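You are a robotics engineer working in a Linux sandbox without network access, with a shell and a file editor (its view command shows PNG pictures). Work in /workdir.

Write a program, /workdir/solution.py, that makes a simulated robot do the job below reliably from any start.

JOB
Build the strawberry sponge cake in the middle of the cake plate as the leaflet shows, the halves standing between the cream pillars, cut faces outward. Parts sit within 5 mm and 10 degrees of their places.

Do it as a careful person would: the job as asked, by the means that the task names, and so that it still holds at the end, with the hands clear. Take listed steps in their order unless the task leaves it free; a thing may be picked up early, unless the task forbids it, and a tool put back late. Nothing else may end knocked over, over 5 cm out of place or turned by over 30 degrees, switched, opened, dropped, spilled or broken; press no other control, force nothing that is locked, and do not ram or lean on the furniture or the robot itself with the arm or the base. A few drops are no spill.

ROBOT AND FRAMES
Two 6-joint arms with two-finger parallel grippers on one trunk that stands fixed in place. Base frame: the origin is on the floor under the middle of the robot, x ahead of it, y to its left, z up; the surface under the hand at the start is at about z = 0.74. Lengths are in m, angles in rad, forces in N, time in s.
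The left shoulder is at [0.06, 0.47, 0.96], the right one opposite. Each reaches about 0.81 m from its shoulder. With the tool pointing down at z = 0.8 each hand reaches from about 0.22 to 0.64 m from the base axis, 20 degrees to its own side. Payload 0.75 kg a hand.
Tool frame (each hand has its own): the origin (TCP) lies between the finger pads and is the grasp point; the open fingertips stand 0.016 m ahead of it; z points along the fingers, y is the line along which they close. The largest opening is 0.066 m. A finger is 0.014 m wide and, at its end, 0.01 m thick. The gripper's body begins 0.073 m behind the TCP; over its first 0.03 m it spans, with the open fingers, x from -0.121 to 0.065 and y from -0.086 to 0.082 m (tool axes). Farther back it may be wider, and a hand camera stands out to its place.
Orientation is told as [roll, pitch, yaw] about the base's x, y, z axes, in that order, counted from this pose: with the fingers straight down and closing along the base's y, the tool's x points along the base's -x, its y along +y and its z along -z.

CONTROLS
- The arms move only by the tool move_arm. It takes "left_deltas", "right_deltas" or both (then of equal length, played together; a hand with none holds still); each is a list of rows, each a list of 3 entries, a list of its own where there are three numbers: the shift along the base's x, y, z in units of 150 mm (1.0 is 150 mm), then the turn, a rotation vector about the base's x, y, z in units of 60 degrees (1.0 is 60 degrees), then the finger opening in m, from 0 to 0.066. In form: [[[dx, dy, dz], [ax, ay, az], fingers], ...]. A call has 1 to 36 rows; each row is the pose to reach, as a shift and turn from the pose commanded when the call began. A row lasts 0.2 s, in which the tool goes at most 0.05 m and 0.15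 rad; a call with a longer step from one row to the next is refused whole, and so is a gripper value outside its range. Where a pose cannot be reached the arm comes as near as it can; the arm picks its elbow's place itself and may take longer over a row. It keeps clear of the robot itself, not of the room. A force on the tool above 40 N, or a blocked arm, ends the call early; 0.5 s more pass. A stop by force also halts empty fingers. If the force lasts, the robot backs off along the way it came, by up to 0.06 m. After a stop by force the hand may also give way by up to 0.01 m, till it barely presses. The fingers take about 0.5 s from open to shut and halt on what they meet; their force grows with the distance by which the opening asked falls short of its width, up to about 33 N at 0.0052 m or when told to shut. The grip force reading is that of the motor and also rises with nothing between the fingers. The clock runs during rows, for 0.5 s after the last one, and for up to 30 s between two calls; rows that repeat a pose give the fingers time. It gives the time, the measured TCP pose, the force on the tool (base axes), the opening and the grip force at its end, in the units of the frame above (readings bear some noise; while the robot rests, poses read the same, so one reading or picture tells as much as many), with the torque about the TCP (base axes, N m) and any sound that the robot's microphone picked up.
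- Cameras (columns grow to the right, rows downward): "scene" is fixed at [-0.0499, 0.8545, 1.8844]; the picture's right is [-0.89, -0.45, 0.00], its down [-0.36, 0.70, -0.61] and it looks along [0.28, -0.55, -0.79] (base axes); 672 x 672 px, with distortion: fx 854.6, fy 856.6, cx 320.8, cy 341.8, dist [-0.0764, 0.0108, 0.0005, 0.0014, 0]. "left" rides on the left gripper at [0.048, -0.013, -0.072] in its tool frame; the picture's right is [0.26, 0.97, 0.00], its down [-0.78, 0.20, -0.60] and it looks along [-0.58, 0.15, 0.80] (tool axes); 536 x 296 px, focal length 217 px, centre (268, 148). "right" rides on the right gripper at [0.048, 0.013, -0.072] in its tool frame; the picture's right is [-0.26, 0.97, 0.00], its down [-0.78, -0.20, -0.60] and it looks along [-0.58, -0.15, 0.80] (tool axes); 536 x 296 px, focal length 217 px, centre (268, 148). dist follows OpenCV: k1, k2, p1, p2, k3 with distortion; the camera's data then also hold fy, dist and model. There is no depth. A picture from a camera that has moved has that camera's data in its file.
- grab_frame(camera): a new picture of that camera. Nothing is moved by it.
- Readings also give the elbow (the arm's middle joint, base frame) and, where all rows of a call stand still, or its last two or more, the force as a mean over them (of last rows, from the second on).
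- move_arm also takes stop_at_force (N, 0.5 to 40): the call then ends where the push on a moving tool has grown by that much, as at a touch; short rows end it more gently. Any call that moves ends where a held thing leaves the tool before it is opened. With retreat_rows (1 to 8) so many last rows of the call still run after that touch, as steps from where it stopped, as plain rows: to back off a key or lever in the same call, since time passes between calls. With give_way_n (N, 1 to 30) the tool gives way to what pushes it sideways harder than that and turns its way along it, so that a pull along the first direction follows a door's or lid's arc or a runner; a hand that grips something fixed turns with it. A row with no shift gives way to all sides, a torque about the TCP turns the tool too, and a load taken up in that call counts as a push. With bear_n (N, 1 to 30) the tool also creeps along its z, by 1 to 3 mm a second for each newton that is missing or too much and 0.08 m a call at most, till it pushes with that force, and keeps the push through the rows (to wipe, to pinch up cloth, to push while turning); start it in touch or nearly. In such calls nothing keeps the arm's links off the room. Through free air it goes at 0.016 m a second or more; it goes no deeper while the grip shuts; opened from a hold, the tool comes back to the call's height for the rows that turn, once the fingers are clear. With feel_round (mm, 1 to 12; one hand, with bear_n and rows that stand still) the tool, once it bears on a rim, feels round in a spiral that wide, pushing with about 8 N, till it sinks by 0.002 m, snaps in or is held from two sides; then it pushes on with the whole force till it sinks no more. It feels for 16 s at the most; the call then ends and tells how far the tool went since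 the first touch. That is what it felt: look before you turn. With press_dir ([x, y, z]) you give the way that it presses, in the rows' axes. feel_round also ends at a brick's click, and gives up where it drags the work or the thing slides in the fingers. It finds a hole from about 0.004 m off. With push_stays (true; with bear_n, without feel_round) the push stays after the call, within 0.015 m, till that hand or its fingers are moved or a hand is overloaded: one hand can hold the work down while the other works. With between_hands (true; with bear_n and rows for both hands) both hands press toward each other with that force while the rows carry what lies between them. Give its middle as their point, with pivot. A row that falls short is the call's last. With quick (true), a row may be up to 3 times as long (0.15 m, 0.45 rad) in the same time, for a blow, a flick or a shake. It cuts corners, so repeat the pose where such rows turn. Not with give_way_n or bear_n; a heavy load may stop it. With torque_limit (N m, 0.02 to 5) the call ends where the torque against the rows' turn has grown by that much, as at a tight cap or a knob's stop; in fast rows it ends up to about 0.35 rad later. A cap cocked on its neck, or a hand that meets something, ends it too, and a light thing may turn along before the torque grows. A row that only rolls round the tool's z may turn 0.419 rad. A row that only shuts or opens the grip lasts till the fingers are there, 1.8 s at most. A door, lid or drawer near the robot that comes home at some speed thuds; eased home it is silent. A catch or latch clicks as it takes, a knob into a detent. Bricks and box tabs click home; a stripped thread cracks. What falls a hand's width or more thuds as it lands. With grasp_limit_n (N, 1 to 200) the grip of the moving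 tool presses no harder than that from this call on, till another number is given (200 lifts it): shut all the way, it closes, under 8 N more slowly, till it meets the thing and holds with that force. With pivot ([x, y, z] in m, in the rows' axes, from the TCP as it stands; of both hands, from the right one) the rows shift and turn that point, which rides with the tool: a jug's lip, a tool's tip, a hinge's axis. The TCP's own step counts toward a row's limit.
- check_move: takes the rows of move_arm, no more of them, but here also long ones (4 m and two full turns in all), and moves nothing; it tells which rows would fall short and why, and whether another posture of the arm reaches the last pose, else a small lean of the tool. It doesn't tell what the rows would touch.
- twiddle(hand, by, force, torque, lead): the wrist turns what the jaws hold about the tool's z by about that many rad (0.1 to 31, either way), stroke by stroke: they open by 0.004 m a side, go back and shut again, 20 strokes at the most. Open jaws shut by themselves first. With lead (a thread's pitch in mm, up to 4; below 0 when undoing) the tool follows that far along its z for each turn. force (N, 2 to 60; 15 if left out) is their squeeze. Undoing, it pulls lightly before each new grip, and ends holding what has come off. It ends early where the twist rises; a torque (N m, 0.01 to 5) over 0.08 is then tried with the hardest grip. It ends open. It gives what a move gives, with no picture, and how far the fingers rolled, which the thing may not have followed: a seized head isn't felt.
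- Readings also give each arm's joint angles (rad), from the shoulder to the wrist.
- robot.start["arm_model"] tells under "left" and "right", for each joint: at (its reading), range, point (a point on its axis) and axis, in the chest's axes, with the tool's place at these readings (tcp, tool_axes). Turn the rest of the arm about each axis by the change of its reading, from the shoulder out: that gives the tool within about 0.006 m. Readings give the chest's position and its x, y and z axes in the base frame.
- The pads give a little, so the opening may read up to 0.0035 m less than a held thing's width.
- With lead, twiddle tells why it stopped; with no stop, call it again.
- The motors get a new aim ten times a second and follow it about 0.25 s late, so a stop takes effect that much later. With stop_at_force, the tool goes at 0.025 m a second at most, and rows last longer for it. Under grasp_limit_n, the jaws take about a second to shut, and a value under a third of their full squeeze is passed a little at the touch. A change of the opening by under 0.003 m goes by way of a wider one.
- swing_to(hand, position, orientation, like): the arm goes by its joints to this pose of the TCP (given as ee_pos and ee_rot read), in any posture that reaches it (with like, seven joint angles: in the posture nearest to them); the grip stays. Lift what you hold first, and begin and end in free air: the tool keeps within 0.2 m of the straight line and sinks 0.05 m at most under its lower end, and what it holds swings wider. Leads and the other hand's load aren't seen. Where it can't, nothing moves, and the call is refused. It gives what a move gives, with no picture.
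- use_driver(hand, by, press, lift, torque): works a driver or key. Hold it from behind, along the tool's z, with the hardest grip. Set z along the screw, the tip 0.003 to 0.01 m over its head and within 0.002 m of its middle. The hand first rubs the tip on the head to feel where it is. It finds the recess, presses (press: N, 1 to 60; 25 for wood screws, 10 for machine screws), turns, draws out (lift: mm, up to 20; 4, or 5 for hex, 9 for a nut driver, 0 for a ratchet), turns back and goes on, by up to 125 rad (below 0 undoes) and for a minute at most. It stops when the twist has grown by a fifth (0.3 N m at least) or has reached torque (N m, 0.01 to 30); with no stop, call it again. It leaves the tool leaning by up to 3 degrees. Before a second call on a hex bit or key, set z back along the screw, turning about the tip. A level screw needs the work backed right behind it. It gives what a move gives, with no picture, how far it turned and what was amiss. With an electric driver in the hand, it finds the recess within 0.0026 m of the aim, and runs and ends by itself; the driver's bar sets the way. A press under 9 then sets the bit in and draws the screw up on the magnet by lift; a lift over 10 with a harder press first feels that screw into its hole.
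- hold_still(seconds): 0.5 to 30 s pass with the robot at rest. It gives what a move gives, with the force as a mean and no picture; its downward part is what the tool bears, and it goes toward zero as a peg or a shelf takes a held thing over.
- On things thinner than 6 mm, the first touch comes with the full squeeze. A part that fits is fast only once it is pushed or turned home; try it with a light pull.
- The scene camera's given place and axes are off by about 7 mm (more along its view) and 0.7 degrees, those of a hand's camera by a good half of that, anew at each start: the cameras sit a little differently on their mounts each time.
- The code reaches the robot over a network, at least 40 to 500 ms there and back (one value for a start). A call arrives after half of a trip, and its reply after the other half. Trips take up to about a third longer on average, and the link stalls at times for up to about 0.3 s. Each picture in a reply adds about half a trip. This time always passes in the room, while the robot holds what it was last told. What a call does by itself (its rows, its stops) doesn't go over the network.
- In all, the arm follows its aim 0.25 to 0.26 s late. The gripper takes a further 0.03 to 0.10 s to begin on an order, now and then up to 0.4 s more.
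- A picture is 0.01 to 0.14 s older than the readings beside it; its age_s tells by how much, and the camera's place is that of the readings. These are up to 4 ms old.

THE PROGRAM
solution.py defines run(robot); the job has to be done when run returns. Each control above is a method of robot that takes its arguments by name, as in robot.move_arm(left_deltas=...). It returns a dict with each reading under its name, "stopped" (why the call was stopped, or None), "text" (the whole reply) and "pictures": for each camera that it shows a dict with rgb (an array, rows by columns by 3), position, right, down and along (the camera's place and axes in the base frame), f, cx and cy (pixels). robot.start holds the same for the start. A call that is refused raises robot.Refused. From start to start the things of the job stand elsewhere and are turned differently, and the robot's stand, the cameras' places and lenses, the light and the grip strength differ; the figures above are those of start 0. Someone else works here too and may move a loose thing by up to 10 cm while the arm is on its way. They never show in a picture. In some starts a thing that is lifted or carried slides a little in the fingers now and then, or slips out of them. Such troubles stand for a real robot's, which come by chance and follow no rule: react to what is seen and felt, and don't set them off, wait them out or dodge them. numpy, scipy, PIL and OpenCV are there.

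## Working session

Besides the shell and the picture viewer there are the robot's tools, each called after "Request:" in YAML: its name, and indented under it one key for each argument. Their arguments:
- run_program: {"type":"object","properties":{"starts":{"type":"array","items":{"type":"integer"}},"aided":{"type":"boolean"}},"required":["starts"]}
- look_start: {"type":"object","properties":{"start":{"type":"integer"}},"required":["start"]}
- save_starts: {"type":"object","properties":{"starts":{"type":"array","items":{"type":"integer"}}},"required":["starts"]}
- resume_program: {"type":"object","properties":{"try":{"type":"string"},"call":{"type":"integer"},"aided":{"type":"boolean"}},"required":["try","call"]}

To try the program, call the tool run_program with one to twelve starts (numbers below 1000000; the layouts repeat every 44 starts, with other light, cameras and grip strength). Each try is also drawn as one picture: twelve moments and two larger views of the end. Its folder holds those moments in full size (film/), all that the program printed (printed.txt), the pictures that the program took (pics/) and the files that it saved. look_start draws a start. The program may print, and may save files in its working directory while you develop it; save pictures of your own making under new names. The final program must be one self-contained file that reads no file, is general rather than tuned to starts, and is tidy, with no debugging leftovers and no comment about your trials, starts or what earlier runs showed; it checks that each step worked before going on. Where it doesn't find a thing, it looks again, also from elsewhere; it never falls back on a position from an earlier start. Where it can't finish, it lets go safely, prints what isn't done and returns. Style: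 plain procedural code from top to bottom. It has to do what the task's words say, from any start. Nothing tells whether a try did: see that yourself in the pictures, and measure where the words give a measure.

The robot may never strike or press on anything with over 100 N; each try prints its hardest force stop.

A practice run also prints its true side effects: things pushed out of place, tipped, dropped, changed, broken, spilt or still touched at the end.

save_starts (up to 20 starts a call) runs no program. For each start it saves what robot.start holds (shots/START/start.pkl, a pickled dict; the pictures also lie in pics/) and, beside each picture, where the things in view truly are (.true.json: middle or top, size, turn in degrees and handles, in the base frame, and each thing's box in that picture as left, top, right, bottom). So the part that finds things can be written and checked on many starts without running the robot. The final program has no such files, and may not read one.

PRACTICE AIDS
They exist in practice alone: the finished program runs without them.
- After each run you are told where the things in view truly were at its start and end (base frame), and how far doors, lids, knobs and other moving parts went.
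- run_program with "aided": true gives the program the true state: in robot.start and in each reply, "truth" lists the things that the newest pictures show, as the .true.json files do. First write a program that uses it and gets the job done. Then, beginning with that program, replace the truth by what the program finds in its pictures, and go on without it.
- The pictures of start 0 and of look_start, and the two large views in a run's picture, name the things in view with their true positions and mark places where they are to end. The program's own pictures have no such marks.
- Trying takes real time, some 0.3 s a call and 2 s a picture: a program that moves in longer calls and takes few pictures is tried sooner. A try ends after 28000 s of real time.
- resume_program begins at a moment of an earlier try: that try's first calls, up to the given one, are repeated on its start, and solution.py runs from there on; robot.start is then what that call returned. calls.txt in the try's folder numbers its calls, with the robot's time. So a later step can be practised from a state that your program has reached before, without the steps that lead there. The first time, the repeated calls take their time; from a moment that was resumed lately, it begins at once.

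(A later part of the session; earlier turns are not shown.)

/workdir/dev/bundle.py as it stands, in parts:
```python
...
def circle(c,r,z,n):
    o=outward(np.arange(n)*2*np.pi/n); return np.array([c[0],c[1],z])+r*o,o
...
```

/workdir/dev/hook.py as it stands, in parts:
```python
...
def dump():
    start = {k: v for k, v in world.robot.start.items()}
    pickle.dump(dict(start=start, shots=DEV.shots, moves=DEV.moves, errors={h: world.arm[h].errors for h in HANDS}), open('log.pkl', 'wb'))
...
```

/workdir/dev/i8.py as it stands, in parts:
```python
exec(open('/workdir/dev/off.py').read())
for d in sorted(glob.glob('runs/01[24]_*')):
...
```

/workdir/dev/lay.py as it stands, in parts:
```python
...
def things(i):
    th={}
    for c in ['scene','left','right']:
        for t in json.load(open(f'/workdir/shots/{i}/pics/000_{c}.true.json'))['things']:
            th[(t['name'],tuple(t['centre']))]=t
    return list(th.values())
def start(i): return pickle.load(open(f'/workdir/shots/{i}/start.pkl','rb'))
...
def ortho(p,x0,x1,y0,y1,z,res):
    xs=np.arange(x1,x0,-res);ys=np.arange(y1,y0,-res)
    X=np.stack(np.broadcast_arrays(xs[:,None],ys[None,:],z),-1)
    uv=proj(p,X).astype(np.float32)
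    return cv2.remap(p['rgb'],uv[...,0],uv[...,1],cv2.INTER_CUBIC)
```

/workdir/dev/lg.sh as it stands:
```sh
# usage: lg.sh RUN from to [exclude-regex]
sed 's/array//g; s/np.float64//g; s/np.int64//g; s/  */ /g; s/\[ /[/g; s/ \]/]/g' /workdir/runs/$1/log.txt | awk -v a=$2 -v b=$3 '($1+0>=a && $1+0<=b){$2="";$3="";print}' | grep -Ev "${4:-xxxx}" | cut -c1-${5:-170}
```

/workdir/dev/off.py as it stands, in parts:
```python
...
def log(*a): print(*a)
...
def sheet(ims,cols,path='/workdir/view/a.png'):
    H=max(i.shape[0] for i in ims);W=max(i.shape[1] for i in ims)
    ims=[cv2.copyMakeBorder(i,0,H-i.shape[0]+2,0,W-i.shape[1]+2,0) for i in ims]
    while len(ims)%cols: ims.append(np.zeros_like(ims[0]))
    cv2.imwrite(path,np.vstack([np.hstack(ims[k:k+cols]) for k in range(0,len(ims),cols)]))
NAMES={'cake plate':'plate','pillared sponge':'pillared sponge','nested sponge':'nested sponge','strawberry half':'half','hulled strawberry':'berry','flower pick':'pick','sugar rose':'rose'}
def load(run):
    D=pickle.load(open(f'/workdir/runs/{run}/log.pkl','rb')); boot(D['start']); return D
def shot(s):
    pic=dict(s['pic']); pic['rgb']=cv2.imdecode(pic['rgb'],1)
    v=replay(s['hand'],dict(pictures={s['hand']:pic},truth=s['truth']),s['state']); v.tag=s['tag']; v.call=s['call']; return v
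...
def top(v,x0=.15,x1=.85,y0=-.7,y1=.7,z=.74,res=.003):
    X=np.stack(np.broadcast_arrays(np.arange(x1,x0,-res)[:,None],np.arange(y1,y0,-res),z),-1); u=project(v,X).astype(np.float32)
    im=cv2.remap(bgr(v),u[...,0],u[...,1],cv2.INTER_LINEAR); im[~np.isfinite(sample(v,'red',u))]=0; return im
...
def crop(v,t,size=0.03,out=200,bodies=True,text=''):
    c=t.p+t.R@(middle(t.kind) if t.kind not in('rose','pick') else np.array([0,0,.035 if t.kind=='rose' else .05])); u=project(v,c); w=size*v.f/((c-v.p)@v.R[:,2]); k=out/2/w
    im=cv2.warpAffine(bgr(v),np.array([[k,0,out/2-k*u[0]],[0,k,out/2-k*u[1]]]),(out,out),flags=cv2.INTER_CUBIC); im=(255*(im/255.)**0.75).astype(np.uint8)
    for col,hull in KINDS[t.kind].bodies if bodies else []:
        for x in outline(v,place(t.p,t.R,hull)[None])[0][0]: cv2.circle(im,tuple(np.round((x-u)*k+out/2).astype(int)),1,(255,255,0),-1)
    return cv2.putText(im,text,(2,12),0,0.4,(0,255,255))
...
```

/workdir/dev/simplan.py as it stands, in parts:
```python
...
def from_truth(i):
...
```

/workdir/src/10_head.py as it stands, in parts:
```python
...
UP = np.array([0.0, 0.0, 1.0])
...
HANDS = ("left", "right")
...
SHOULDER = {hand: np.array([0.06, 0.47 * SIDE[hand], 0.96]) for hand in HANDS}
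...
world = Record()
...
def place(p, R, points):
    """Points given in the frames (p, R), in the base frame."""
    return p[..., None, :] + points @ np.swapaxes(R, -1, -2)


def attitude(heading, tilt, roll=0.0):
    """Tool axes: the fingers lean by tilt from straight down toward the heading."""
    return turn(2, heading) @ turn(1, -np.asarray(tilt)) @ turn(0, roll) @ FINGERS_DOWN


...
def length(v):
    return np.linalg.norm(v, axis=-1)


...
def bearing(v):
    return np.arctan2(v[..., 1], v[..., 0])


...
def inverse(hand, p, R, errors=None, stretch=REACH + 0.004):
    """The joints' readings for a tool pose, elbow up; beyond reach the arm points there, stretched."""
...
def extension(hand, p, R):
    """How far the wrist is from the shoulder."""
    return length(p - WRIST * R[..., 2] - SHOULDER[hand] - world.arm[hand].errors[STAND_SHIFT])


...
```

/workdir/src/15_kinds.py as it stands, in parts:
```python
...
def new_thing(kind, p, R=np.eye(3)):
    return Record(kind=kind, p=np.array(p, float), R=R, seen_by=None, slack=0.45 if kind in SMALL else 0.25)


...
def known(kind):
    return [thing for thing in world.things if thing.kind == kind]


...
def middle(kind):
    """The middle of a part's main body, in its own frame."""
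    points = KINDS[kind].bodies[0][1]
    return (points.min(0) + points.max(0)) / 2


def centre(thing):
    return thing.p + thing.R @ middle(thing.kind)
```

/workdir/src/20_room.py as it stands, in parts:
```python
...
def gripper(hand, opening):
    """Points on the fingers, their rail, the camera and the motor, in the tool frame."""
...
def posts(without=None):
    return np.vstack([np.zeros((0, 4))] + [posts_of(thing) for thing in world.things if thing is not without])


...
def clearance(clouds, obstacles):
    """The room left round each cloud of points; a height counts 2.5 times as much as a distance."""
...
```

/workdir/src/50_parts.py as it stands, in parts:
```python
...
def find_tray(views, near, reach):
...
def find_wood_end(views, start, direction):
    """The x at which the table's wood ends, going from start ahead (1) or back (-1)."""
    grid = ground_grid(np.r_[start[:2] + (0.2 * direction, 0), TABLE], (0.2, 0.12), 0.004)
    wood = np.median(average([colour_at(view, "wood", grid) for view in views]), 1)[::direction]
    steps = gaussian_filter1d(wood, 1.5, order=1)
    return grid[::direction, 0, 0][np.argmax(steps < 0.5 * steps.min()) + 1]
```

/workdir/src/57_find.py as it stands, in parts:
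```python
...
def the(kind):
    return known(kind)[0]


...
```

View /workdir/start0/pics/000_scene.png

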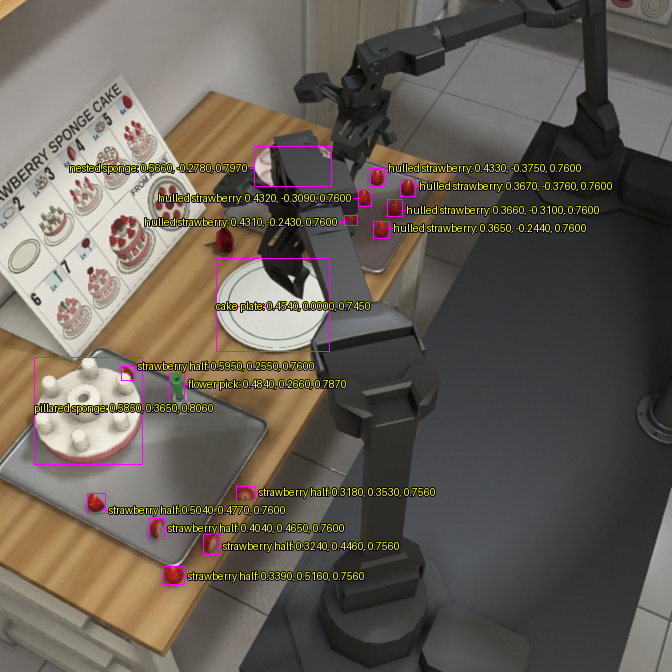

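```bash
cd /workdir && cat > dev/j1.py <<'E'
exec(open('/workdir/dev/off.py').read())
ims=[]
for s in (0,23,25,29):
    D=load(f'015_start{s}')
    for h in HANDS: world.arm[h].errors=D['errors'][h]
    V=[shot(x) for x in D['shots'][:30]]
    T=np.array([top(v,x0=0.1,x1=0.9,y0=-0.85,y1=0.85,res=0.003) for v in V[:16]]).astype(float); T[T.sum(-1)==0]=np.nan
    import warnings; warnings.simplefilter('ignore')
    im=np.nan_to_num(np.nanmedian(T,0)).astype(np.uint8)
    for y in np.arange(-.8,.81,.1): cv2.putText(im,'%.1f'%y,(int((0.85-y)/0.003)-10,10),0,0.3,(0,255,255)); cv2.circle(im,(int((0.85-y)/0.003),14),1,(0,255,255))
    for x in np.arange(.2,.81,.1): cv2.putText(im,'%.1f'%x,(0,int((0.9-x)/0.003)+3),0,0.3,(0,255,255))
    ims.append(im)
sheet(ims,2)
E
python3 dev/j1.py; cat dev/lay.py; for s in 23 25; do sh dev/lg.sh 015_start$s 400 2000 'counts|other|MARK' 200 | head -70; done
```

```text
import json,pickle,numpy as np,cv2
def things(i):
    th={}
    for c in ['scene','left','right']:
        for t in json.load(open(f'/workdir/shots/{i}/pics/000_{c}.true.json'))['things']:
            th[(t['name'],tuple(t['centre']))]=t
    return list(th.values())
def start(i): return pickle.load(open(f'/workdir/shots/{i}/start.pkl','rb'))
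def proj(p,X):
    X=np.asarray(X,float)-p['position']; x=X@p['right']/(X@p['along']); y=X@p['down']/(X@p['along'])
    if 'dist' in p:
        k1,k2,p1,p2,k3=p['dist']; r=x*x+y*y; s=1+k1*r+k2*r*r
        x,y=x*s+2*p1*x*y+p2*(r+2*x*x),y*s+p1*(r+2*y*y)+2*p2*x*y
    return np.stack([p['cx']+p['f']*x,p['cy']+p.get('fy',p['f'])*y],-1)
def ortho(p,x0,x1,y0,y1,z,res):
    xs=np.arange(x1,x0,-res);ys=np.arange(y1,y0,-res)
    X=np.stack(np.broadcast_arrays(xs[:,None],ys[None,:],z),-1)
    uv=proj(p,X).astype(np.float32)
    return cv2.remap(p['rgb'],uv[...,0],uv[...,1],cv2.INTER_CUBIC)
402.1   confirm 0.20 [0. 0.3 0.] [0. 0. 0.]
409.6   grasp right rose miss [0.7 -0.5 0.3] gap 40.7 moved [0.5 2.4 -1.7] tilt 30 h 39 [-2.1 0.5 -0.1] [0.2 -0.5 0.3]
424.2   put miss [-1.4 0. -0.8] [0.2 0.2 0.] gap 40.7 force [-8.1, 2.2, 6.2] tilt 63 [0.6 -0.7 -0.8] [0.5 -0.5 0.5] [-0.9 -0.9 0.8]
436.3   examine right rose 0.50 [6.6 -0.9 -3.7] tilt 90
436.3   OFFSET 72.37
436.3   plan rose right 1.6 [509.8 -488. 763.5] [541.8 -80.4 842.] None
441.8   confirm 0.51 [-0.1 -0.1 0.] [0. 0. 0.]
449.4   grasp right rose miss [-0.2 -0.5 0.4] gap 39.7 moved [-1.6 -1.1 -2.] tilt 37 h 51 [-0.5 1. -0.6] [-1.4 -0.9 -0.2]
455.9   stem 0.47 was 0.33 head [-1.2 0.1 0.6] turn [2.2 -1.4 0.3] tip [0.9 2.4 0.7]
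463.2   put miss [-0.7 -1.6 -2.6] [-0.3 -0. 0.2] gap 39.7 force [3.6, 1.1, 5.2] tilt 51 [-0.4 2.1 -0.2] [1.5 -0.8 -1.1] [1.7 -1. -1.2]
474.2   examine right rose 0.27 [-1.6 -1.7 1.7] tilt 0
474.2   OFFSET 0.46
474.2   plan rose left 1.2 [540.2 -82.1 843.7] [326.6 101.2 741.] None
491.8   examine left rose 0.31 [0.7 -0.5 -0.2] tilt 0
491.8   plan rose left 1.2 [540.9 -82.6 843.5] [326.6 101.2 741.] None
497.7   confirm 0.23 [-0.3 -0.1 0.] [0. 0. 0.]
505.1   grasp left rose miss [1. 1.1 -1.] gap 40.0 moved [1.1 1.2 -3.4] tilt 52 h 51 [1.3 -0.1 -1.3] [-0. 1.2 -1.7]
517.8   put miss [0.9 -0.1 0.3] [0.1 0.1 -0.2] gap 40.0 force [-4.7, 5.8, 3.6] tilt 12 [0.4 0.8 -4.1] [1. 0.3 -0.7] [0.2 0.7 -0.4]
526.4   examine left rose 0.62 [1.8 -0.5 -1.6] tilt 66
526.4   OFFSET 47.65
526.4   plan rose left 1.3 [328.5 102.2 740.9] [541.8 -80.4 842.] None
534.2   sight left [('pla', ([0.3, -0.2]), (-0.0)), ('pil', ([2.1, -0.9]), (59.5)), ('nes', ([0.3, -0.9]), (-0.5))]
534.2   plan rose left 1.2 [328.5 102.2 740.9] [542.1 -81.4 842.] None
541.3   confirm 0.64 [0.1 -0. 0.] [0. 0. 0.]
548.8   grasp left rose miss [0.5 0.5 0.3] gap 39.9 moved [-0.5 1.6 -2.5] tilt 14 h 51 [-2.9 1.4 1.2] [1.8 -0.9 -0.7]
554.7   stem 0.51 was 0.15 head [-3.2 -0.4 0.4] turn [3.3 -0.5 2.9] tip [1.2 -2.3 2.3]
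561.7   put miss [-0.1 0.6 -7.5] [0.4 0.4 0.] gap 39.9 force [1.4, -2.0, 4.8] tilt 52 [0.1 0.5 8.1] [-0.7 0.4 -2.2] [0.9 0.3 0.1]
570.5   examine left rose 0.35 [-2.8 3.1 2.1] tilt 0
570.5   OFFSET 0.84
570.5   plan rose right 0.3 [539.3 -78.2 844.1] [542.1 -81.4 842.] None
585.5   sight right [('pla', ([-0.2, 0.3]), (-0.0)), ('pil', ([-1.6, -0.2]), (59.5)), ('nes', ([-1. , 0.6]), (-0.9))]
585.5   plan rose right 0.3 [538.3 -77.6 844.1] [541.1 -80.7 842.] None
594.7   examine right rose 0.25 [1. -0. -1.9] tilt 0
594.7   plan rose right 0.3 [539.3 -77.6 842.2] [541.1 -80.7 842.] None
604.2   confirm 0.25 [-0. 0.3 0.] [0. 0. 0.]
611.8   grasp right rose miss [1.4 -0. -1.] gap 41.0 moved [0.3 -1.9 -3.5] tilt 23 h 53 [0.8 -0.7 -0.2] [0.9 -1.6 0.8]
615.6   stem 0.32 was -0.02 head [-4.7 0.2 -0.3] turn [5.1 -6.3 -1.3] tip [9.5 3.6 2.6]
623.6   put miss [-4.5 -1.6 -18.3] [-1.5 1.6 0.1] gap 39.6 force [-6.7, -5.9, 8.7] tilt 17 [0.2 1.4 -6.3] [0.2 1.6 4.8] [0.2 -2.1 -0.6]
633.5   examine right rose 0.13 [-7.6 3.8 12.8] tilt 0
633.5   LOST a rose
697.4   sight left [('pla', ([-0.1, -0.3]), (-0.0)), ('pil', ([0.8, 4.4]), (59.5)), ('nes', ([-0. , -0.4]), (-0.7))]
697.4   stock [0, 0, 0, 0]
712.1   examine left rose 0.52 [0.5 -0.1 0.7] tilt 84
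712.1   Traceback (most recent call last):
712.1   END [('plate', ([541.9, -82.9, 740.]), 0), ('pillared sponge', ([542.5, -80.8, 750.]), 60), ('nested sponge', ([541.1, -81.1, 814.]), -1), ('pick', ([541. , -80.5, 789.3]), 0), ('berry', ([429
407.9   confirm 0.20 [0. 0. 0.] [0. 0. 0.]
414.9   grasp right rose miss [-0.1 0.5 1.2] gap 41.2 moved [0.4 -0.5 -1.1] tilt 27 h 42 [-0. 0.7 1.1] [-0.2 1.2 0.]
426.7   put miss [-2.6 0. -1.1] [-0.2 0.7 0.1] gap 41.2 force [3.0, 0.8, 2.4] tilt 33 [-0.3 0.3 -1.5] [0.7 0.2 0.8] [-0.9 1.3 -0.9]
435.5   examine right rose 0.48 [1.8 -3.8 -4.1] tilt 85
435.5   OFFSET 104.73
435.5   plan rose right 2.6 [533.4 -449.6 755.3] [615.9 53.7 842.] None
444.6   sight right [('pla', ([0.2, 0.5]), (-0.0)), ('pil', ([0.7, -0.1]), (-0.5)), ('nes', ([0.4, 0.8]), (-0.2))]
444.6   plan rose right 2.6 [533.4 -449.6 755.3] [616.2 54.4 842.] None
451.4   confirm 0.47 [0. 0. 0.] [0. 0. 0.]
458.4   grasp right rose miss [1. -0.3 1.6] gap 39.5 moved [0.2 -1.2 -0.3] tilt 10 h 48 [-0.6 -0.8 -0.7] [0.7 -0.3 -0.1]
466.4   stem 0.34 was 0.29 head [0.3 0. -0.3] turn [0.4 -2.2 -1.4] tip [-0. -2.3 0.4]
473.2   put miss [-0.1 -0.7 -2.8] [-0.1 0. 0.2] gap 39.5 force [-8.1, -6.8, 7.7] tilt 77 [-1.7 -0.1 -1.4] [-0.2 0.3 -1.8] [0.9 1.4 2.1]
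476.2   ASTRAY [-2.3 -1.1 -39.9] [2.2 -2.7 -0.4]
486.2   examine right rose 0.34 [0. 0. 1.7] tilt 0
486.2   OFFSET 0.22
486.2   plan rose left 1.0 [616.3 54.5 843.7] [506. 133.3 741.] None
504.4   examine left rose 0.32 [-1.7 -1.6 0.3] tilt 0
504.4   plan rose left 1.0 [614.5 52.9 844.] [506. 133.3 741.] None
509.8   confirm 0.31 [0.1 -0.2 0.] [0. 0. 0.]
516.3   grasp left rose miss [0.3 -0. -2.4] gap 39.5 moved [-0.4 -0.1 -2.9] tilt 45 h 52 [-1.4 -0.3 -4.7] [-0.4 -1.8 3.9]
530.8   put miss [-1.9 0.5 -0.8] [0.2 0.3 -0.] gap 39.5 force [-0.1, -0.1, 3.8] tilt 19 [0.5 1. -2.6] [0.7 -0.2 -0.6] [1.6 -0.9 2.3]
540.2   examine left rose 0.65 [0.3 2.5 -1.6] tilt 67
540.2   OFFSET 35.29
540.2   plan rose left 1.0 [506.3 134.9 741.1] [616.2 54.4 842.] None
551.7   sight left [('pla', ([-0.2, -0.6]), (-0.0)), ('pil', ([-1.2, -1.5]), (-0.5)), ('nes', ([-0.7, -0.6]), (-0.3))]
551.7   plan rose left 1.0 [506.3 134.9 741.1] [615.6 53.8 842.] None
561.9   confirm 0.67 [0. 0.2 0.] [0. 0. 0.]
569.1   grasp left rose miss [1.1 0.4 1.] gap 39.7 moved [-0.5 0.6 -1.9] tilt 22 h 52 [0.2 0.4 -1.2] [0.4 1. 0.6]
577.6   stem 0.56 was 0.30 head [-0.7 1.7 1.3] turn [-2.3 0.9 -3.1] tip [1.2 0.7 -0.4]
584.6   put miss [-0.2 -0.7 -2.6] [0. 0.2 0.2] gap 39.7 force [-9.1, 7.2, 2.6] tilt 46 [-0.3 0.3 5.8] [0.2 -0.4 -0.7] [-0.9 -1. -3.5]
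593.2   examine left rose 0.35 [0.1 -0.8 1.5] tilt 0
593.2   OFFSET 0.19
593.2   plan rose left 1.3 [615.6 53. 843.5] [618.4 480.7 765.2] None
598.6   confirm 0.28 [0. -0.2 0.] [0. 0. 0.]
605.3   grasp left rose miss [1. -0.3 -0.6] gap 40.8 moved [0.2 0.1 -0.5] tilt 45 h 52 [-0.8 -0.4 -3.4] [0.1 0.6 -2.1]
618.8   put miss [0.3 1.2 -0.6] [0.2 0.3 -0.1] gap 40.8 force [-9.5, 1.9, 5.1] tilt 42 [-0.3 -0.1 -2.6] [0.1 0.7 -0.4] [0.3 0.7 -1.1]
629.8   examine left rose 0.58 [4.2 -3.1 -2.7] tilt 91
629.8   OFFSET 76.69
629.8   plan rose left 1.5 [622.3 477.9 765.9] [615.6 53.8 842.] None
636.3   confirm 0.61 [0.2 0.1 0.] [0. 0. 0.]
643.3   grasp left rose miss [0.1 -0.3 0.8] gap 40.0 moved [1.9 -0.9 0.5] tilt 39 h 51 [-0.5 -0.1 0.6] [-0.3 -0.3 -0.3]
650.7   stem 0.54 was 0.26 head [-3.4 0.8 2.2] turn [-0.3 -1.6 -0.3] tip [3.4 -4.1 1.3]
657.5   put miss [-0.9 0.6 -3.] [0.1 0.2 0.] gap 40.0 force [2.3, -0.6, 6.1] tilt 51 [-0.7 0. -1.7] [-1.3 0.9 -1.8] [0.4 -0.4 0.7]
669.0   examine left rose 0.27 [-1.5 2.4 1.4] tilt 0
669.0   OFFSET 0.56
676.0   END [('plate', ([614.9, 52.5, 740.]), 0), ('berry', ([485.9, -338.6, 744.]), 0), ('half', ([531.7, 261.7, 744.]), 67), ('berry', ([486.2, -272.6, 744.]), 0), ('berry', ([552.1, -338.5, 744.]),
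```

View /workdir/view/a.png

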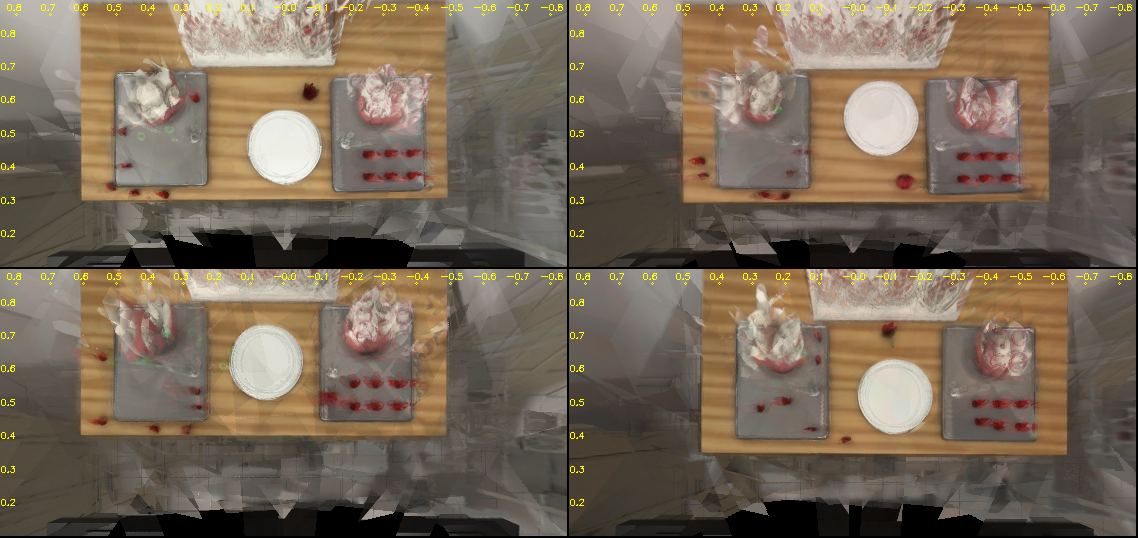

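```bash
cd /workdir && ls shots; cat > dev/j2.py <<'E'
exec(open('/workdir/dev/simplan.py').read().split("def goals_for")[0])
for i in range(34):
    T=lay.things(i); r=[t for t in T if t['name']=='sugar rose']
    from_truth(i)
    hv=[min(length(np.array(t['centre'][:2])-SHOULDER[h][:2]) for h in HANDS) for t in T if t['name']=='strawberry half']
    if r:
        t=r[0]; c=np.array(t['centre']); print(i,c,'d',*['%.3f'%length((c-SHOULDER[h])[:2]) for h in HANDS],'back %.3f'%(world.back-c[0]),{k:v for k,v in t.items() if k in('tilt','yaw','size')},'halves %.2f'%max(hv))
    else: print(i,'none','halves %.2f'%max(hv))
print(t)
E
python3 dev/j2.py
```

```text
0
1
10
11
12
13
14
15
16
17
18
19
2
20
21
22
23
24
25
26
27
28
29
3
30
31
32
33
4
5
6
7
8
9
0 none halves 0.58
1 none halves 0.60
2 none halves 0.43
3 none halves 0.67
4 none halves 0.61
5 none halves 0.57
6 none halves 0.64
7 none halves 0.69
8 [ 0.38 -0.27  0.76] d 0.803 0.378 back 0.316 {'size': [0.042, 0.042, 0.058], 'yaw': 44.0, 'tilt': 64} halves 0.53
9 none halves 0.48
10 none halves 0.43
11 none halves 0.65
12 none halves 0.62
13 none halves 0.64
14 none halves 0.71
15 none halves 0.58
16 none halves 0.61
17 none halves 0.57
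18 none halves 0.52
19 none halves 0.62
20 none halves 0.67
21 none halves 0.60
22 none halves 0.66
23 none halves 0.51
24 none halves 0.52
25 none halves 0.57
26 none halves 0.63
27 none halves 0.62
28 none halves 0.68
29 none halves 0.73
30 none halves 0.69
31 none halves 0.50
32 none halves 0.43
33 none halves 0.59
{'name': 'sugar rose', 'centre': [0.379, -0.267, 0.757], 'size': [0.042, 0.042, 0.058], 'yaw': 44.0, 'tilt': 64, 'foot_top_z': [0.722, 0.793], 'box': [238, 9, 273, 51]}
```

```bash
cd /workdir && cat > dev/j3.py <<'E'
exec(open('/workdir/dev/simplan.py').read().split("def goals_for")[0])
ims=[]
for i in range(34):
    T=lay.things(i); from_truth(i); S=lay.start(i); pic=S['pictures']['scene']
    x0,x1,y0,y1,res=world.front-0.01,world.back+0.01,-0.72,0.72,0.003
    im=lay.ortho(pic,x0,x1,y0,y1,0.76,res); im=np.ascontiguousarray(im[:,:,::-1])
    for h in HANDS:
        for r,c in ((0.65,(0,255,0)),(0.72,(0,255,255))): cv2.circle(im,(int((y1-SHOULDER[h][1])/res),int((x1-0.06)/res)),int(r/res),c,1)
    ims.append(cv2.putText(im,str(i),(2,14),0,0.5,(0,255,255)))
sheet(ims,3)
E
python3 dev/j3.py
```

```text
(no output)
```

View /workdir/view/a.png

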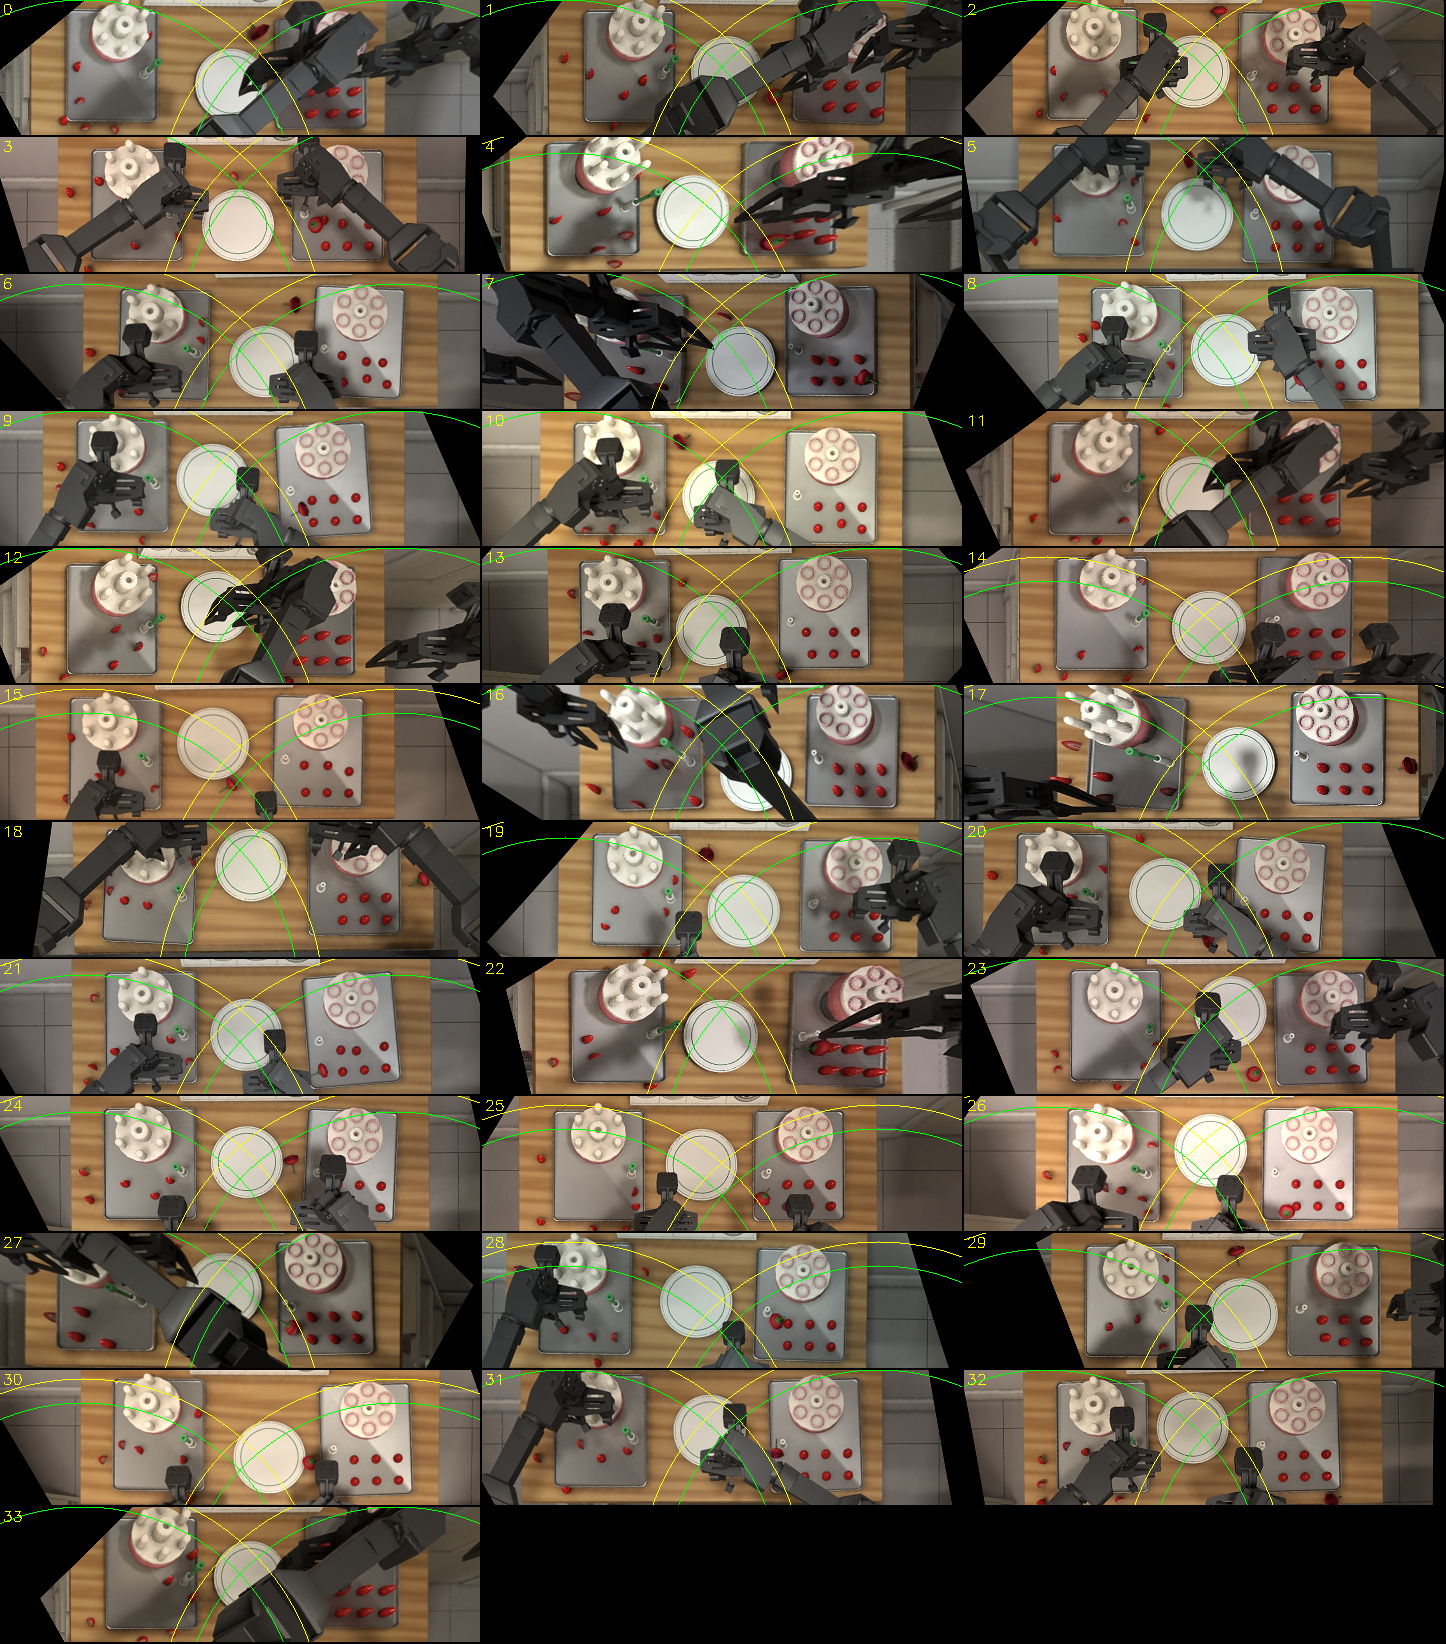

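```bash
cd /workdir && cat > dev/j4.py <<'E'
exec(open('/workdir/dev/off.py').read())
ims=[]
for s in (23,25):
    D=load(f'015_start{s}')
    for h in HANDS: world.arm[h].errors=D['errors'][h]
    for k,x in enumerate(D['shots']):
        if 'held' in x:
            v=shot(x); p0,R0,p,R=x['held']; kind=x['tag'].split()[0]
            tt=[t for t in x['truth'] or [] if NAMES.get(t['name'])==kind]
            a=new_thing(kind,p0-R0@middle(kind),R0); b=new_thing(kind,p-R@middle(kind),R)
            print(s,k,kind,'%.0f'%x['state']['clock'],[(t['centre'],t.get('tilt')) for t in tt], (b.p+b.R[:,2]*(0.029 if kind=='rose' else 0.041))*1e3,'tilt %.0f'%np.degrees(np.arccos(R[2,2])))
            im=crop(v,b,0.055,300,text='%d %d'%(s,k))
            ims.append(im)
sheet(ims,5)
E
python3 dev/j4.py
```

```text
23 51 pick 331 [([0.549, -0.083, 0.942], 2)] [545.71 -83.89 943.09] tilt 2
23 64 rose 456 [([0.548, -0.082, 0.945], 3)] [543.55 -77.8  944.79] tilt 2
23 75 rose 555 [([0.546, -0.079, 0.947], 2)] [543.38 -82.92 945.55] tilt 1
23 83 rose 616 [([0.549, -0.083, 0.947], 5)] [548.31 -78.64 943.65] tilt 8
25 55 pick 363 [([0.614, 0.051, 0.942], 3)] [615.1   52.25 943.12] tilt 1
25 66 rose 466 [([0.614, 0.052, 0.943], 3)] [615.43  53.84 942.32] tilt 3
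25 77 rose 578 [] [618.51  54.67 941.51] tilt 1
25 84 rose 651 [] [620.3   49.09 946.58] tilt 1
```

View /workdir/view/a.png

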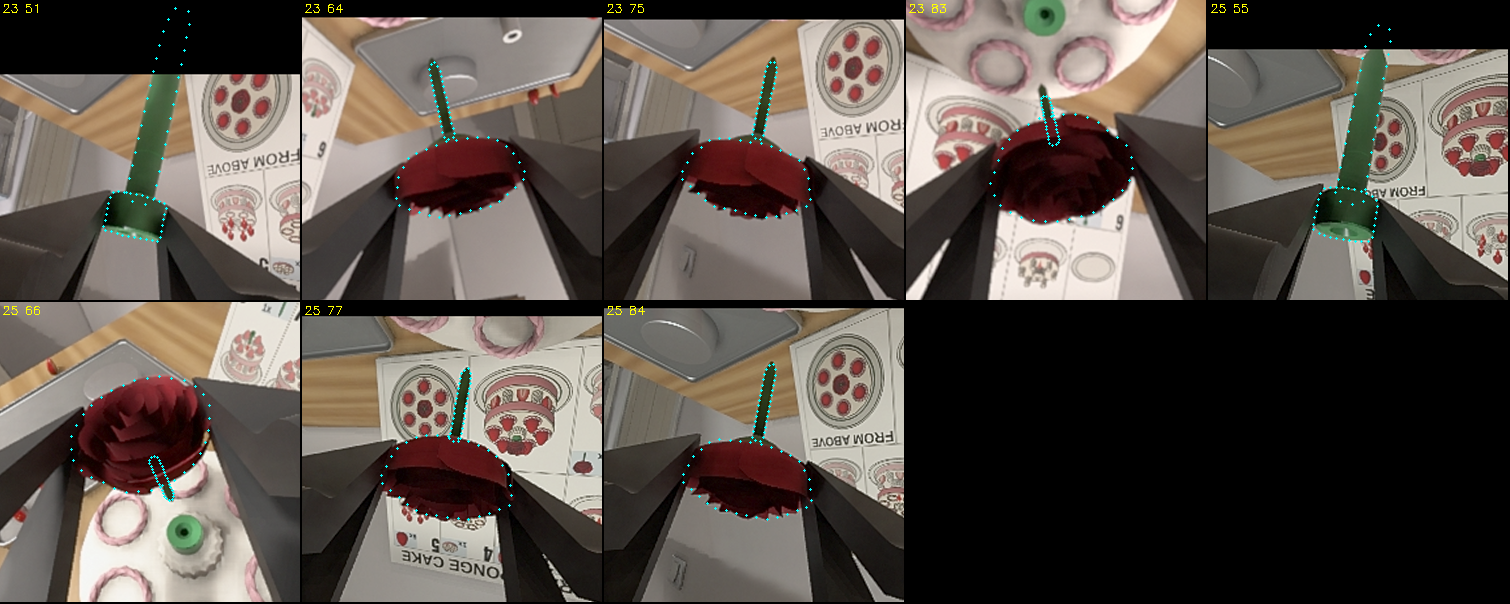

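```bash
cd /workdir && ls runs; cat runs/015_start23/printed.txt | head; cat > dev/j5.py <<'E'
exec(open('/workdir/dev/off.py').read())
for f in sorted(glob.glob('/workdir/runs/01*/log.pkl')):
    D=pickle.load(open(f,'rb')); seen={}
    out=[]
    for k,x in enumerate([dict(truth=D['start'].get('truth'),state={'clock':0},tag='')]+D['shots']):
        for t in x['truth'] or []:
            c=np.array(t['centre']); L=seen.setdefault(t['name'],[])
            if all(length(c-o)>0.006 for o in L):
                cnt=6 if 'strawberry' in t['name'] else 1
                if len(L)>=cnt and c[2]<0.81 and not any(NAMES.get(t['name'],'?') in y['tag'] for y in D['shots'][max(0,k-2):k+1]): out.append('%s@%.0f(%s)%s'%(t['name'],x['state']['clock'],x['tag'],(c*1e3).round()))
                L.append(c)
    print(f.split('/')[-2],len(D['shots']),out[:6])
E
python3 dev/j5.py
```

```text
002_start1
003_start2
004_start5
006_start49
006_start5
006_start93
007_start5
008_start15
008_start25
009_start5
010_start5
011_start49
011_start5
011_start93
012_start0
012_start12
012_start14
012_start15
012_start17
012_start18
012_start25
012_start28
012_start29
012_start3
012_start7
012_start8
013_start0
013_start10
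013_start3
014_start0
014_start15
014_start23
014_start29
014_start3
015_start0
015_start23
015_start25
015_start29
Traceback (most recent call last):
  File "solution.py", line 1626, in run
    try: _run(Spy(robot))
         ~~~~^^^^^^^^^^^^
  File "solution.py", line 1579, in run
    build("rose")
    ~~~~~^^^^^^^^
  File "solution.py", line 1484, in build
    work(hop, loose)
  File "/workdir/dev/j5.py", line 5, in <module>
    for k,x in enumerate([dict(truth=D['start'].get('truth'),state={'clock':0},tag='')]+D['shots']):
                                     ~^^^^^^^^^
TypeError: tuple indices must be integers or slices, not str
```

```bash
cd /workdir && sed -i "s/runs\/01\*/runs\/01[2-9]*/" dev/j5.py && python3 dev/j5.py; tail -12 runs/015_start23/printed.txt; tail -3 runs/014_start0/calls.txt
```

```text
012_start0 36 []
012_start12 36 []
012_start14 36 []
012_start15 36 []
012_start17 38 []
012_start18 38 []
012_start25 38 []
012_start28 36 []
012_start29 38 []
012_start3 36 []
012_start7 36 []
012_start8 38 []
013_start0 8 []
013_start10 113 []
013_start3 193 []
014_start0 138 []
014_start15 287 ['cake plate@181(after rose)[620.  68. 745.]', 'cake plate@213(after rose)[612.  70. 745.]', 'cake plate@244(after rose)[604.  73. 745.]', 'cake plate@276(after rose)[598.  74. 745.]']
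014_start23 28 []
014_start29 28 []
014_start3 71 []
015_start0 107 []
015_start23 106 []
015_start25 87 []
015_start29 56 []
    try: _run(Spy(robot))
         ~~~~^^^^^^^^^^^^
  File "solution.py", line 1579, in run
    build("rose")
    ~~~~~^^^^^^^^
  File "solution.py", line 1484, in build
    work(hop, loose)
    ~~~~^^^^^^^^^^^^
  File "solution.py", line 1455, in work
    raise Unfinished("the %s cannot be gripped and brought to its place" % candidates[0].kind)
<run_path>.Unfinished: the rose cannot be gripped and brought to its place

565 956.1 s grab_frame
566 961.4 s move_arm
567 962.5 s move_arm
```

```bash
cd /workdir && grep -h -A2 -E "STOPPED|SOUND|BAD GRIP" runs/01[3-5]*/log.txt | cut -c1-220 | head -40; grep -h "ASTRAY" runs/015*/log.txt | cut -c1-100; grep -h -E " put miss" runs/01[45]*/log.txt | sed 's/  */ /g; s/\[ /[/g; s/ \]/]/g' | awk '{gsub(/[\[\]]/,"",$8); if ($8+0>3.0 || $8+0<-4) print}' | cut -c1-200
```

```text
 822.6  1254  103 STOPPED stopped in row 6 (left hand): the force on the tool passed its limit at 42 N (the readings are from after the stop); the commanded pose is now the measured one clock: 824.3
left_ee_pos: [0.3962, 0.0633, 0.8319]
left_ee_rot: [-0.098, 0.049, 0.054]
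--
 868.4  1327  111 BAD GRIP 0.0268
 871.7  1332  111 LOST a half
 923.6  1421  120 plan half half left 2.7 [391.5 167.3 740. ] [338.4  47.  780. ] None
--
 303.4   425   21 STOPPED stopped in row 7 (left hand): the held thing left the tool; the commanded pose is now the measured one clock: 305.4
left_ee_pos: [0.6651, 0.3127, 0.9083]
left_ee_rot: [-0.033, -0.501, -0.49]
--
 310.6   430   21 BAD GRIP 0.0001
 314.4   435   21 LOST a pillared sponge
 368.0   519   25 refound pillared sponge [0.7 0.4 0.8] 0.12252457936364575
--
1167.7  1785   81 BAD GRIP 0.0
1171.5  1791   81 LOST a berry
1236.8  1905   82 counts [50 49 15 16 63 68]
--
1302.8  2020   88 BAD GRIP 0.0
1305.7  2025   88 LOST a berry
1364.3  2140   90 counts [0 0 0 0 0 0]
--
1517.0  2420  102 BAD GRIP 0.0
1521.4  2427  102 LOST a berry
1539.7  2470  102 STOPPED stopped in row 19 (left hand): the arm was blocked; the commanded pose is now the measured one clock: 1544.7
left_ee_pos: [0.5672, 0.3446, 0.9016]
left_ee_rot: [-0.107, 0.388, 0.025]
 235.2   338   29 ASTRAY [-10.1  -7.6 -39.1] [ 2.7 -2.8 -0. ]
 147.6   220   24 ASTRAY [-10.5  -0.4 -39.9] [-0.7 -4.   0.6]
 179.1   265   24 ASTRAY [ -8.7   8.2 -44.5] [-2.6 -3.1 -0.2]
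 272.4   401   28 ASTRAY [ -6.1   2.6 -40.7] [-2.2 -2.7  0.3]
 325.3   481   30 ASTRAY [ -6.8   2.8 -43.8] [-2.1 -3.3  0.4]
 476.2   712   39 ASTRAY [ -2.3  -1.1 -39.9] [ 2.2 -2.7 -0.4]
943.6 1598 83 put miss [-0.8 0. -5.1 [0.2 0.4 -0.1] gap 19.9 force [0.5, -0.9, 4.1] tilt 15 [-2.3 1.2 -3.3] [1. -0.8 4.9] [-0.3 -0.7 3.4]
463.3 658 36 put miss [-0.5 0.6 -6.6 [0.1 0.7 0.1] gap 13.9 force [-12.5, 8.9, 1.4] tilt 15 [-0.4 -1.8 0.9] [-2. 0.5 -5.1] [1.2 -1.1 -0.4]
510.7 731 40 put miss [-0. 0.7 -4.3 [0.2 0.1 -0.2] gap 11.8 force [-4.8, 3.3, 2.8] tilt 23 [-1.3 -1. -3.5] [-0.4 -1.1 -3.8] [-2. -0.5 -4.9]
612.4 872 45 put miss [-0.3 0.2 -4.2 [-0.1 0. -0.2] gap 13.6 force [-0.6, 0.8, 3.6] tilt 15 [-0.6 0.5 -8.8] [0.8 -0.5 -4.] [-0.8 0.7 -5.8]
649.5 927 47 put miss [0.8 0.1 -5.3 [0.1 0. -0.] gap 13.1 force [-1.8, 1.7, 2.9] tilt 23 [1. 1.5 -2.9] [0.1 1.6 -6.5] [-0.9 -0.3 -4.7]
765.5 1106 52 put miss [0.1 1.2 -6. [0.3 0.2 -0.2] gap 11.0 force [3.0, -1.8, 4.7] tilt 23 [-0.3 -1.5 -4.7] [-1.2 -0.7 -3.7] [-1. -0.8 -3.9]
792.8 1154 54 put miss [-2.3 1.3 -5.2 [0.3 0.4 -0.2] gap 12.2 force [4.2, -3.4, 3.1] tilt 23 [1.5 0.7 -0.8] [-0.8 0.2 -3.7] [1.1 -0.5 -0.7]
865.8 1272 58 put miss [-1. 0.9 -5. [-0. -0.1 -0.] gap 11.5 force [-18.7, 0.6, 2.7] tilt 0 [0.6 -1.6 -3.4] [-2. 0.2 -4.4] [-1. 0.4 -6.2]
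365.1 569 38 put miss [-0.4 1.7 -6.2 [0.5 0.3 0.1] gap 51.8 force [-3.5, 2.3, 7.2] tilt 8 [-0.6 0.3 -3.] [-0.3 0.7 -1.4] [-0.8 0.9 -1.9]
213.6 308 28 put miss [-0.9 -1.8 -7.5 [-0.3 0.5 -0.1] gap 51.5 force [-3.9, -3.2, -0.2] tilt 23 [-1.1 0.3 0.1] [0.9 0.1 1.6] [1.1 -1.4 -2.5]
561.7 830 60 put miss [-0.1 0.6 -7.5 [0.4 0.4 0.] gap 39.9 force [1.4, -2.0, 4.8] tilt 52 [0.1 0.5 8.1] [-0.7 0.4 -2.2] [0.9 0.3 0.1]
623.6 922 65 put miss [-4.5 -1.6 -18.3 [-1.5 1.6 0.1] gap 39.6 force [-6.7, -5.9, 8.7] tilt 17 [0.2 1.4 -6.3] [0.2 1.6 4.8] [0.2 -2.1 -0.6]
157.6 236 24 put miss [-1.7 2.7 -8.1 [0.3 1. 0.5] gap 51.4 force [6.9, -5.3, 6.7] tilt 38 [-3. -1.4 -3.9] [0.1 0.1 -3.2] [-0.1 1.4 -1.7]
184.4 273 25 put miss [-0.6 0.8 -6.7 [0.4 0.4 0.1] gap 51.8 force [-13.9, 12.4, 1.1] tilt 38 [-0.3 -1.2 -0.2] [-0.4 0.4 -1.5] [0.4 0.9 -2.9]
305.1 450 29 put miss [-1.1 0.6 -7.7 [0.5 0.6 -0.] gap 39.8 force [0.3, 0.4, 0.1] tilt 45 [-0.5 -0.5 1.5] [1.1 0.1 1.7] [-0.9 0.6 -2.5]
```

```bash
cd /workdir && cat >> dev/off.py <<'E'
def restore(run,mark=None):
    """World state from the last mark of a run, or from the last shot."""
    D=load(run); fs=sorted(glob.glob(f'/workdir/runs/{run}/mark_*.pkl'),key=lambda f:int(f.split('_')[-1][:-4]))
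    if fs: vars(world).update(pickle.load(open(fs[-1 if mark is None else mark],'rb')))
    else:
        for h in HANDS: world.arm[h].errors=D['errors'][h]
        world.things=[new_thing(*t) for t in D['shots'][-1]['things']]
    return D
E
cat > dev/j6.py <<'E'
exec(open('/workdir/dev/off.py').read())
D=restore('015_start29'); V=[shot(x) for x in D['shots'][:30]]
ped=known('pedestal'); world.trays=[find_tray([v for v in V if length(v.p-t.p)<0.5],t.p-(0.075,0,0),0.03) for t in ped]
b=np.mean([t.p for t in world.trays],0); world.back,world.front=find_wood_end(V,b,1),find_wood_end(V,b,-1)
world.things=[new_thing(*t) for t in D['shots'][32]['things']]
r=the('rose'); c=centre(r); print(c*1e3,r.R[:,2],world.back,[length((c-SHOULDER[h])[:2]) for h in HANDS])
pickle.dump({k:v for k,v in vars(world).items() if k not in('robot','reply')},open('/workdir/runs/015_start29/mark_1.pkl','wb'))
for hand in HANDS:
  hd=bearing(c-SHOULDER[hand])
  for tilt in (45,52,60,67,75):
    R=attitude(hd,np.radians(tilt)); out=[]
    for pinch,dz in ((.008,0),(.016,0),(.02,0.004),(.024,0.004),(.03,0.0)):
        p=c+dz*UP-pinch*R[:,2]; q=inverse(hand,p,R); room=clearance(place(p,R,gripper(hand,.056))[None],posts(r))[0]
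        out.append('%3.0f/%.2f/%3.0f'%(extension(hand,p,R)*1e3,q[1],room*1e3))
    print(hand,tilt,*out)
E
python3 dev/j6.py; python3 - <<'E'
import pickle
s=pickle.load(open('/workdir/shots/0/start.pkl','rb'))
print([(j['range']) for j in s['arm_model']['left']['joints']] if 'joints' in s['arm_model']['left'] else s['arm_model']['left'])
E
```

```text
[ 703.5  -106.19  761.12] [0.86 0.29 0.43] 0.7400183763974617 [np.float64(0.8637641050354475), np.float64(0.7392215286916501)]
left 45 717/1.27/ 16 711/1.26/ 22 708/1.25/ 27 705/1.25/ 30 701/1.25/ 33
left 52 702/1.29/ 16 696/1.29/ 23 692/1.28/ 27 688/1.28/ 31 684/1.28/ 34
left 60 689/1.33/  7 682/1.33/  6 677/1.32/ 13 674/1.32/ 18 669/1.32/ 16
left 67 681/1.37/-18 674/1.36/-10 669/1.36/  4 665/1.36/  5 660/1.36/  4
left 75 677/1.41/-52 669/1.41/-47 665/1.40/-34 661/1.40/-31 655/1.41/-38
right 45 594/1.26/ 20 588/1.21/ 27 585/1.18/ 32 582/1.15/ 35 578/1.13/ 39
right 52 580/1.20/ 20 573/1.16/ 27 569/1.13/ 32 566/1.11/ 36 561/1.09/ 39
right 60 567/1.18/-12 560/1.14/ -2 555/1.12/ 13 552/1.10/ 18 547/1.08/ 16
right 67 560/1.20/-20 552/1.16/-26 548/1.13/-21 544/1.12/-17 539/1.10/-21
right 75 558/1.24/-52 550/1.20/-47 545/1.18/-42 541/1.16/-41 536/1.15/-47
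{'at': [0.87214, 0.09756, 0.0, 1.42384, 0.00314, 1.63293, 0.869], 'range': [[-3.05433, 3.05433], [-1.81514, 1.22173], [0.0, 0.0], [0.03491, 3.10669], [-3.05433, 3.05433], [-1.8326, 2.19911], [-3.05433, 3.05433]], 'point': [[0.06, 0.47, -0.048], [0.06, 0.47, 0.0], [0.06, 0.47, 0.0], [0.1169, 0.4022, 0.2928], [0.2454, 0.2493, 0.3026], [0.3097, 0.1728, 0.3075], [0.3085, 0.1736, 0.2028]], 'axis': [[0.0, 0.0, -1.0], [0.7657, 0.6432, 0.0], [0.0, 0.0, 0.0], [0.7657, 0.6432, 0.0], [-0.6424, 0.7648, -0.0492], [0.7658, 0.6431, -0.0032], [0.0106, -0.0078, 0.9999]], 'slides': [False, False, False, False, False, False, False], 'tcp': [0.3076, 0.1744, 0.1078], 'tool_axes': [[-0.9999, 0.0024, 0.0099], [0.0025, 1.0, 0.0077], [-0.0099, 0.0078, -0.9999]]}
```

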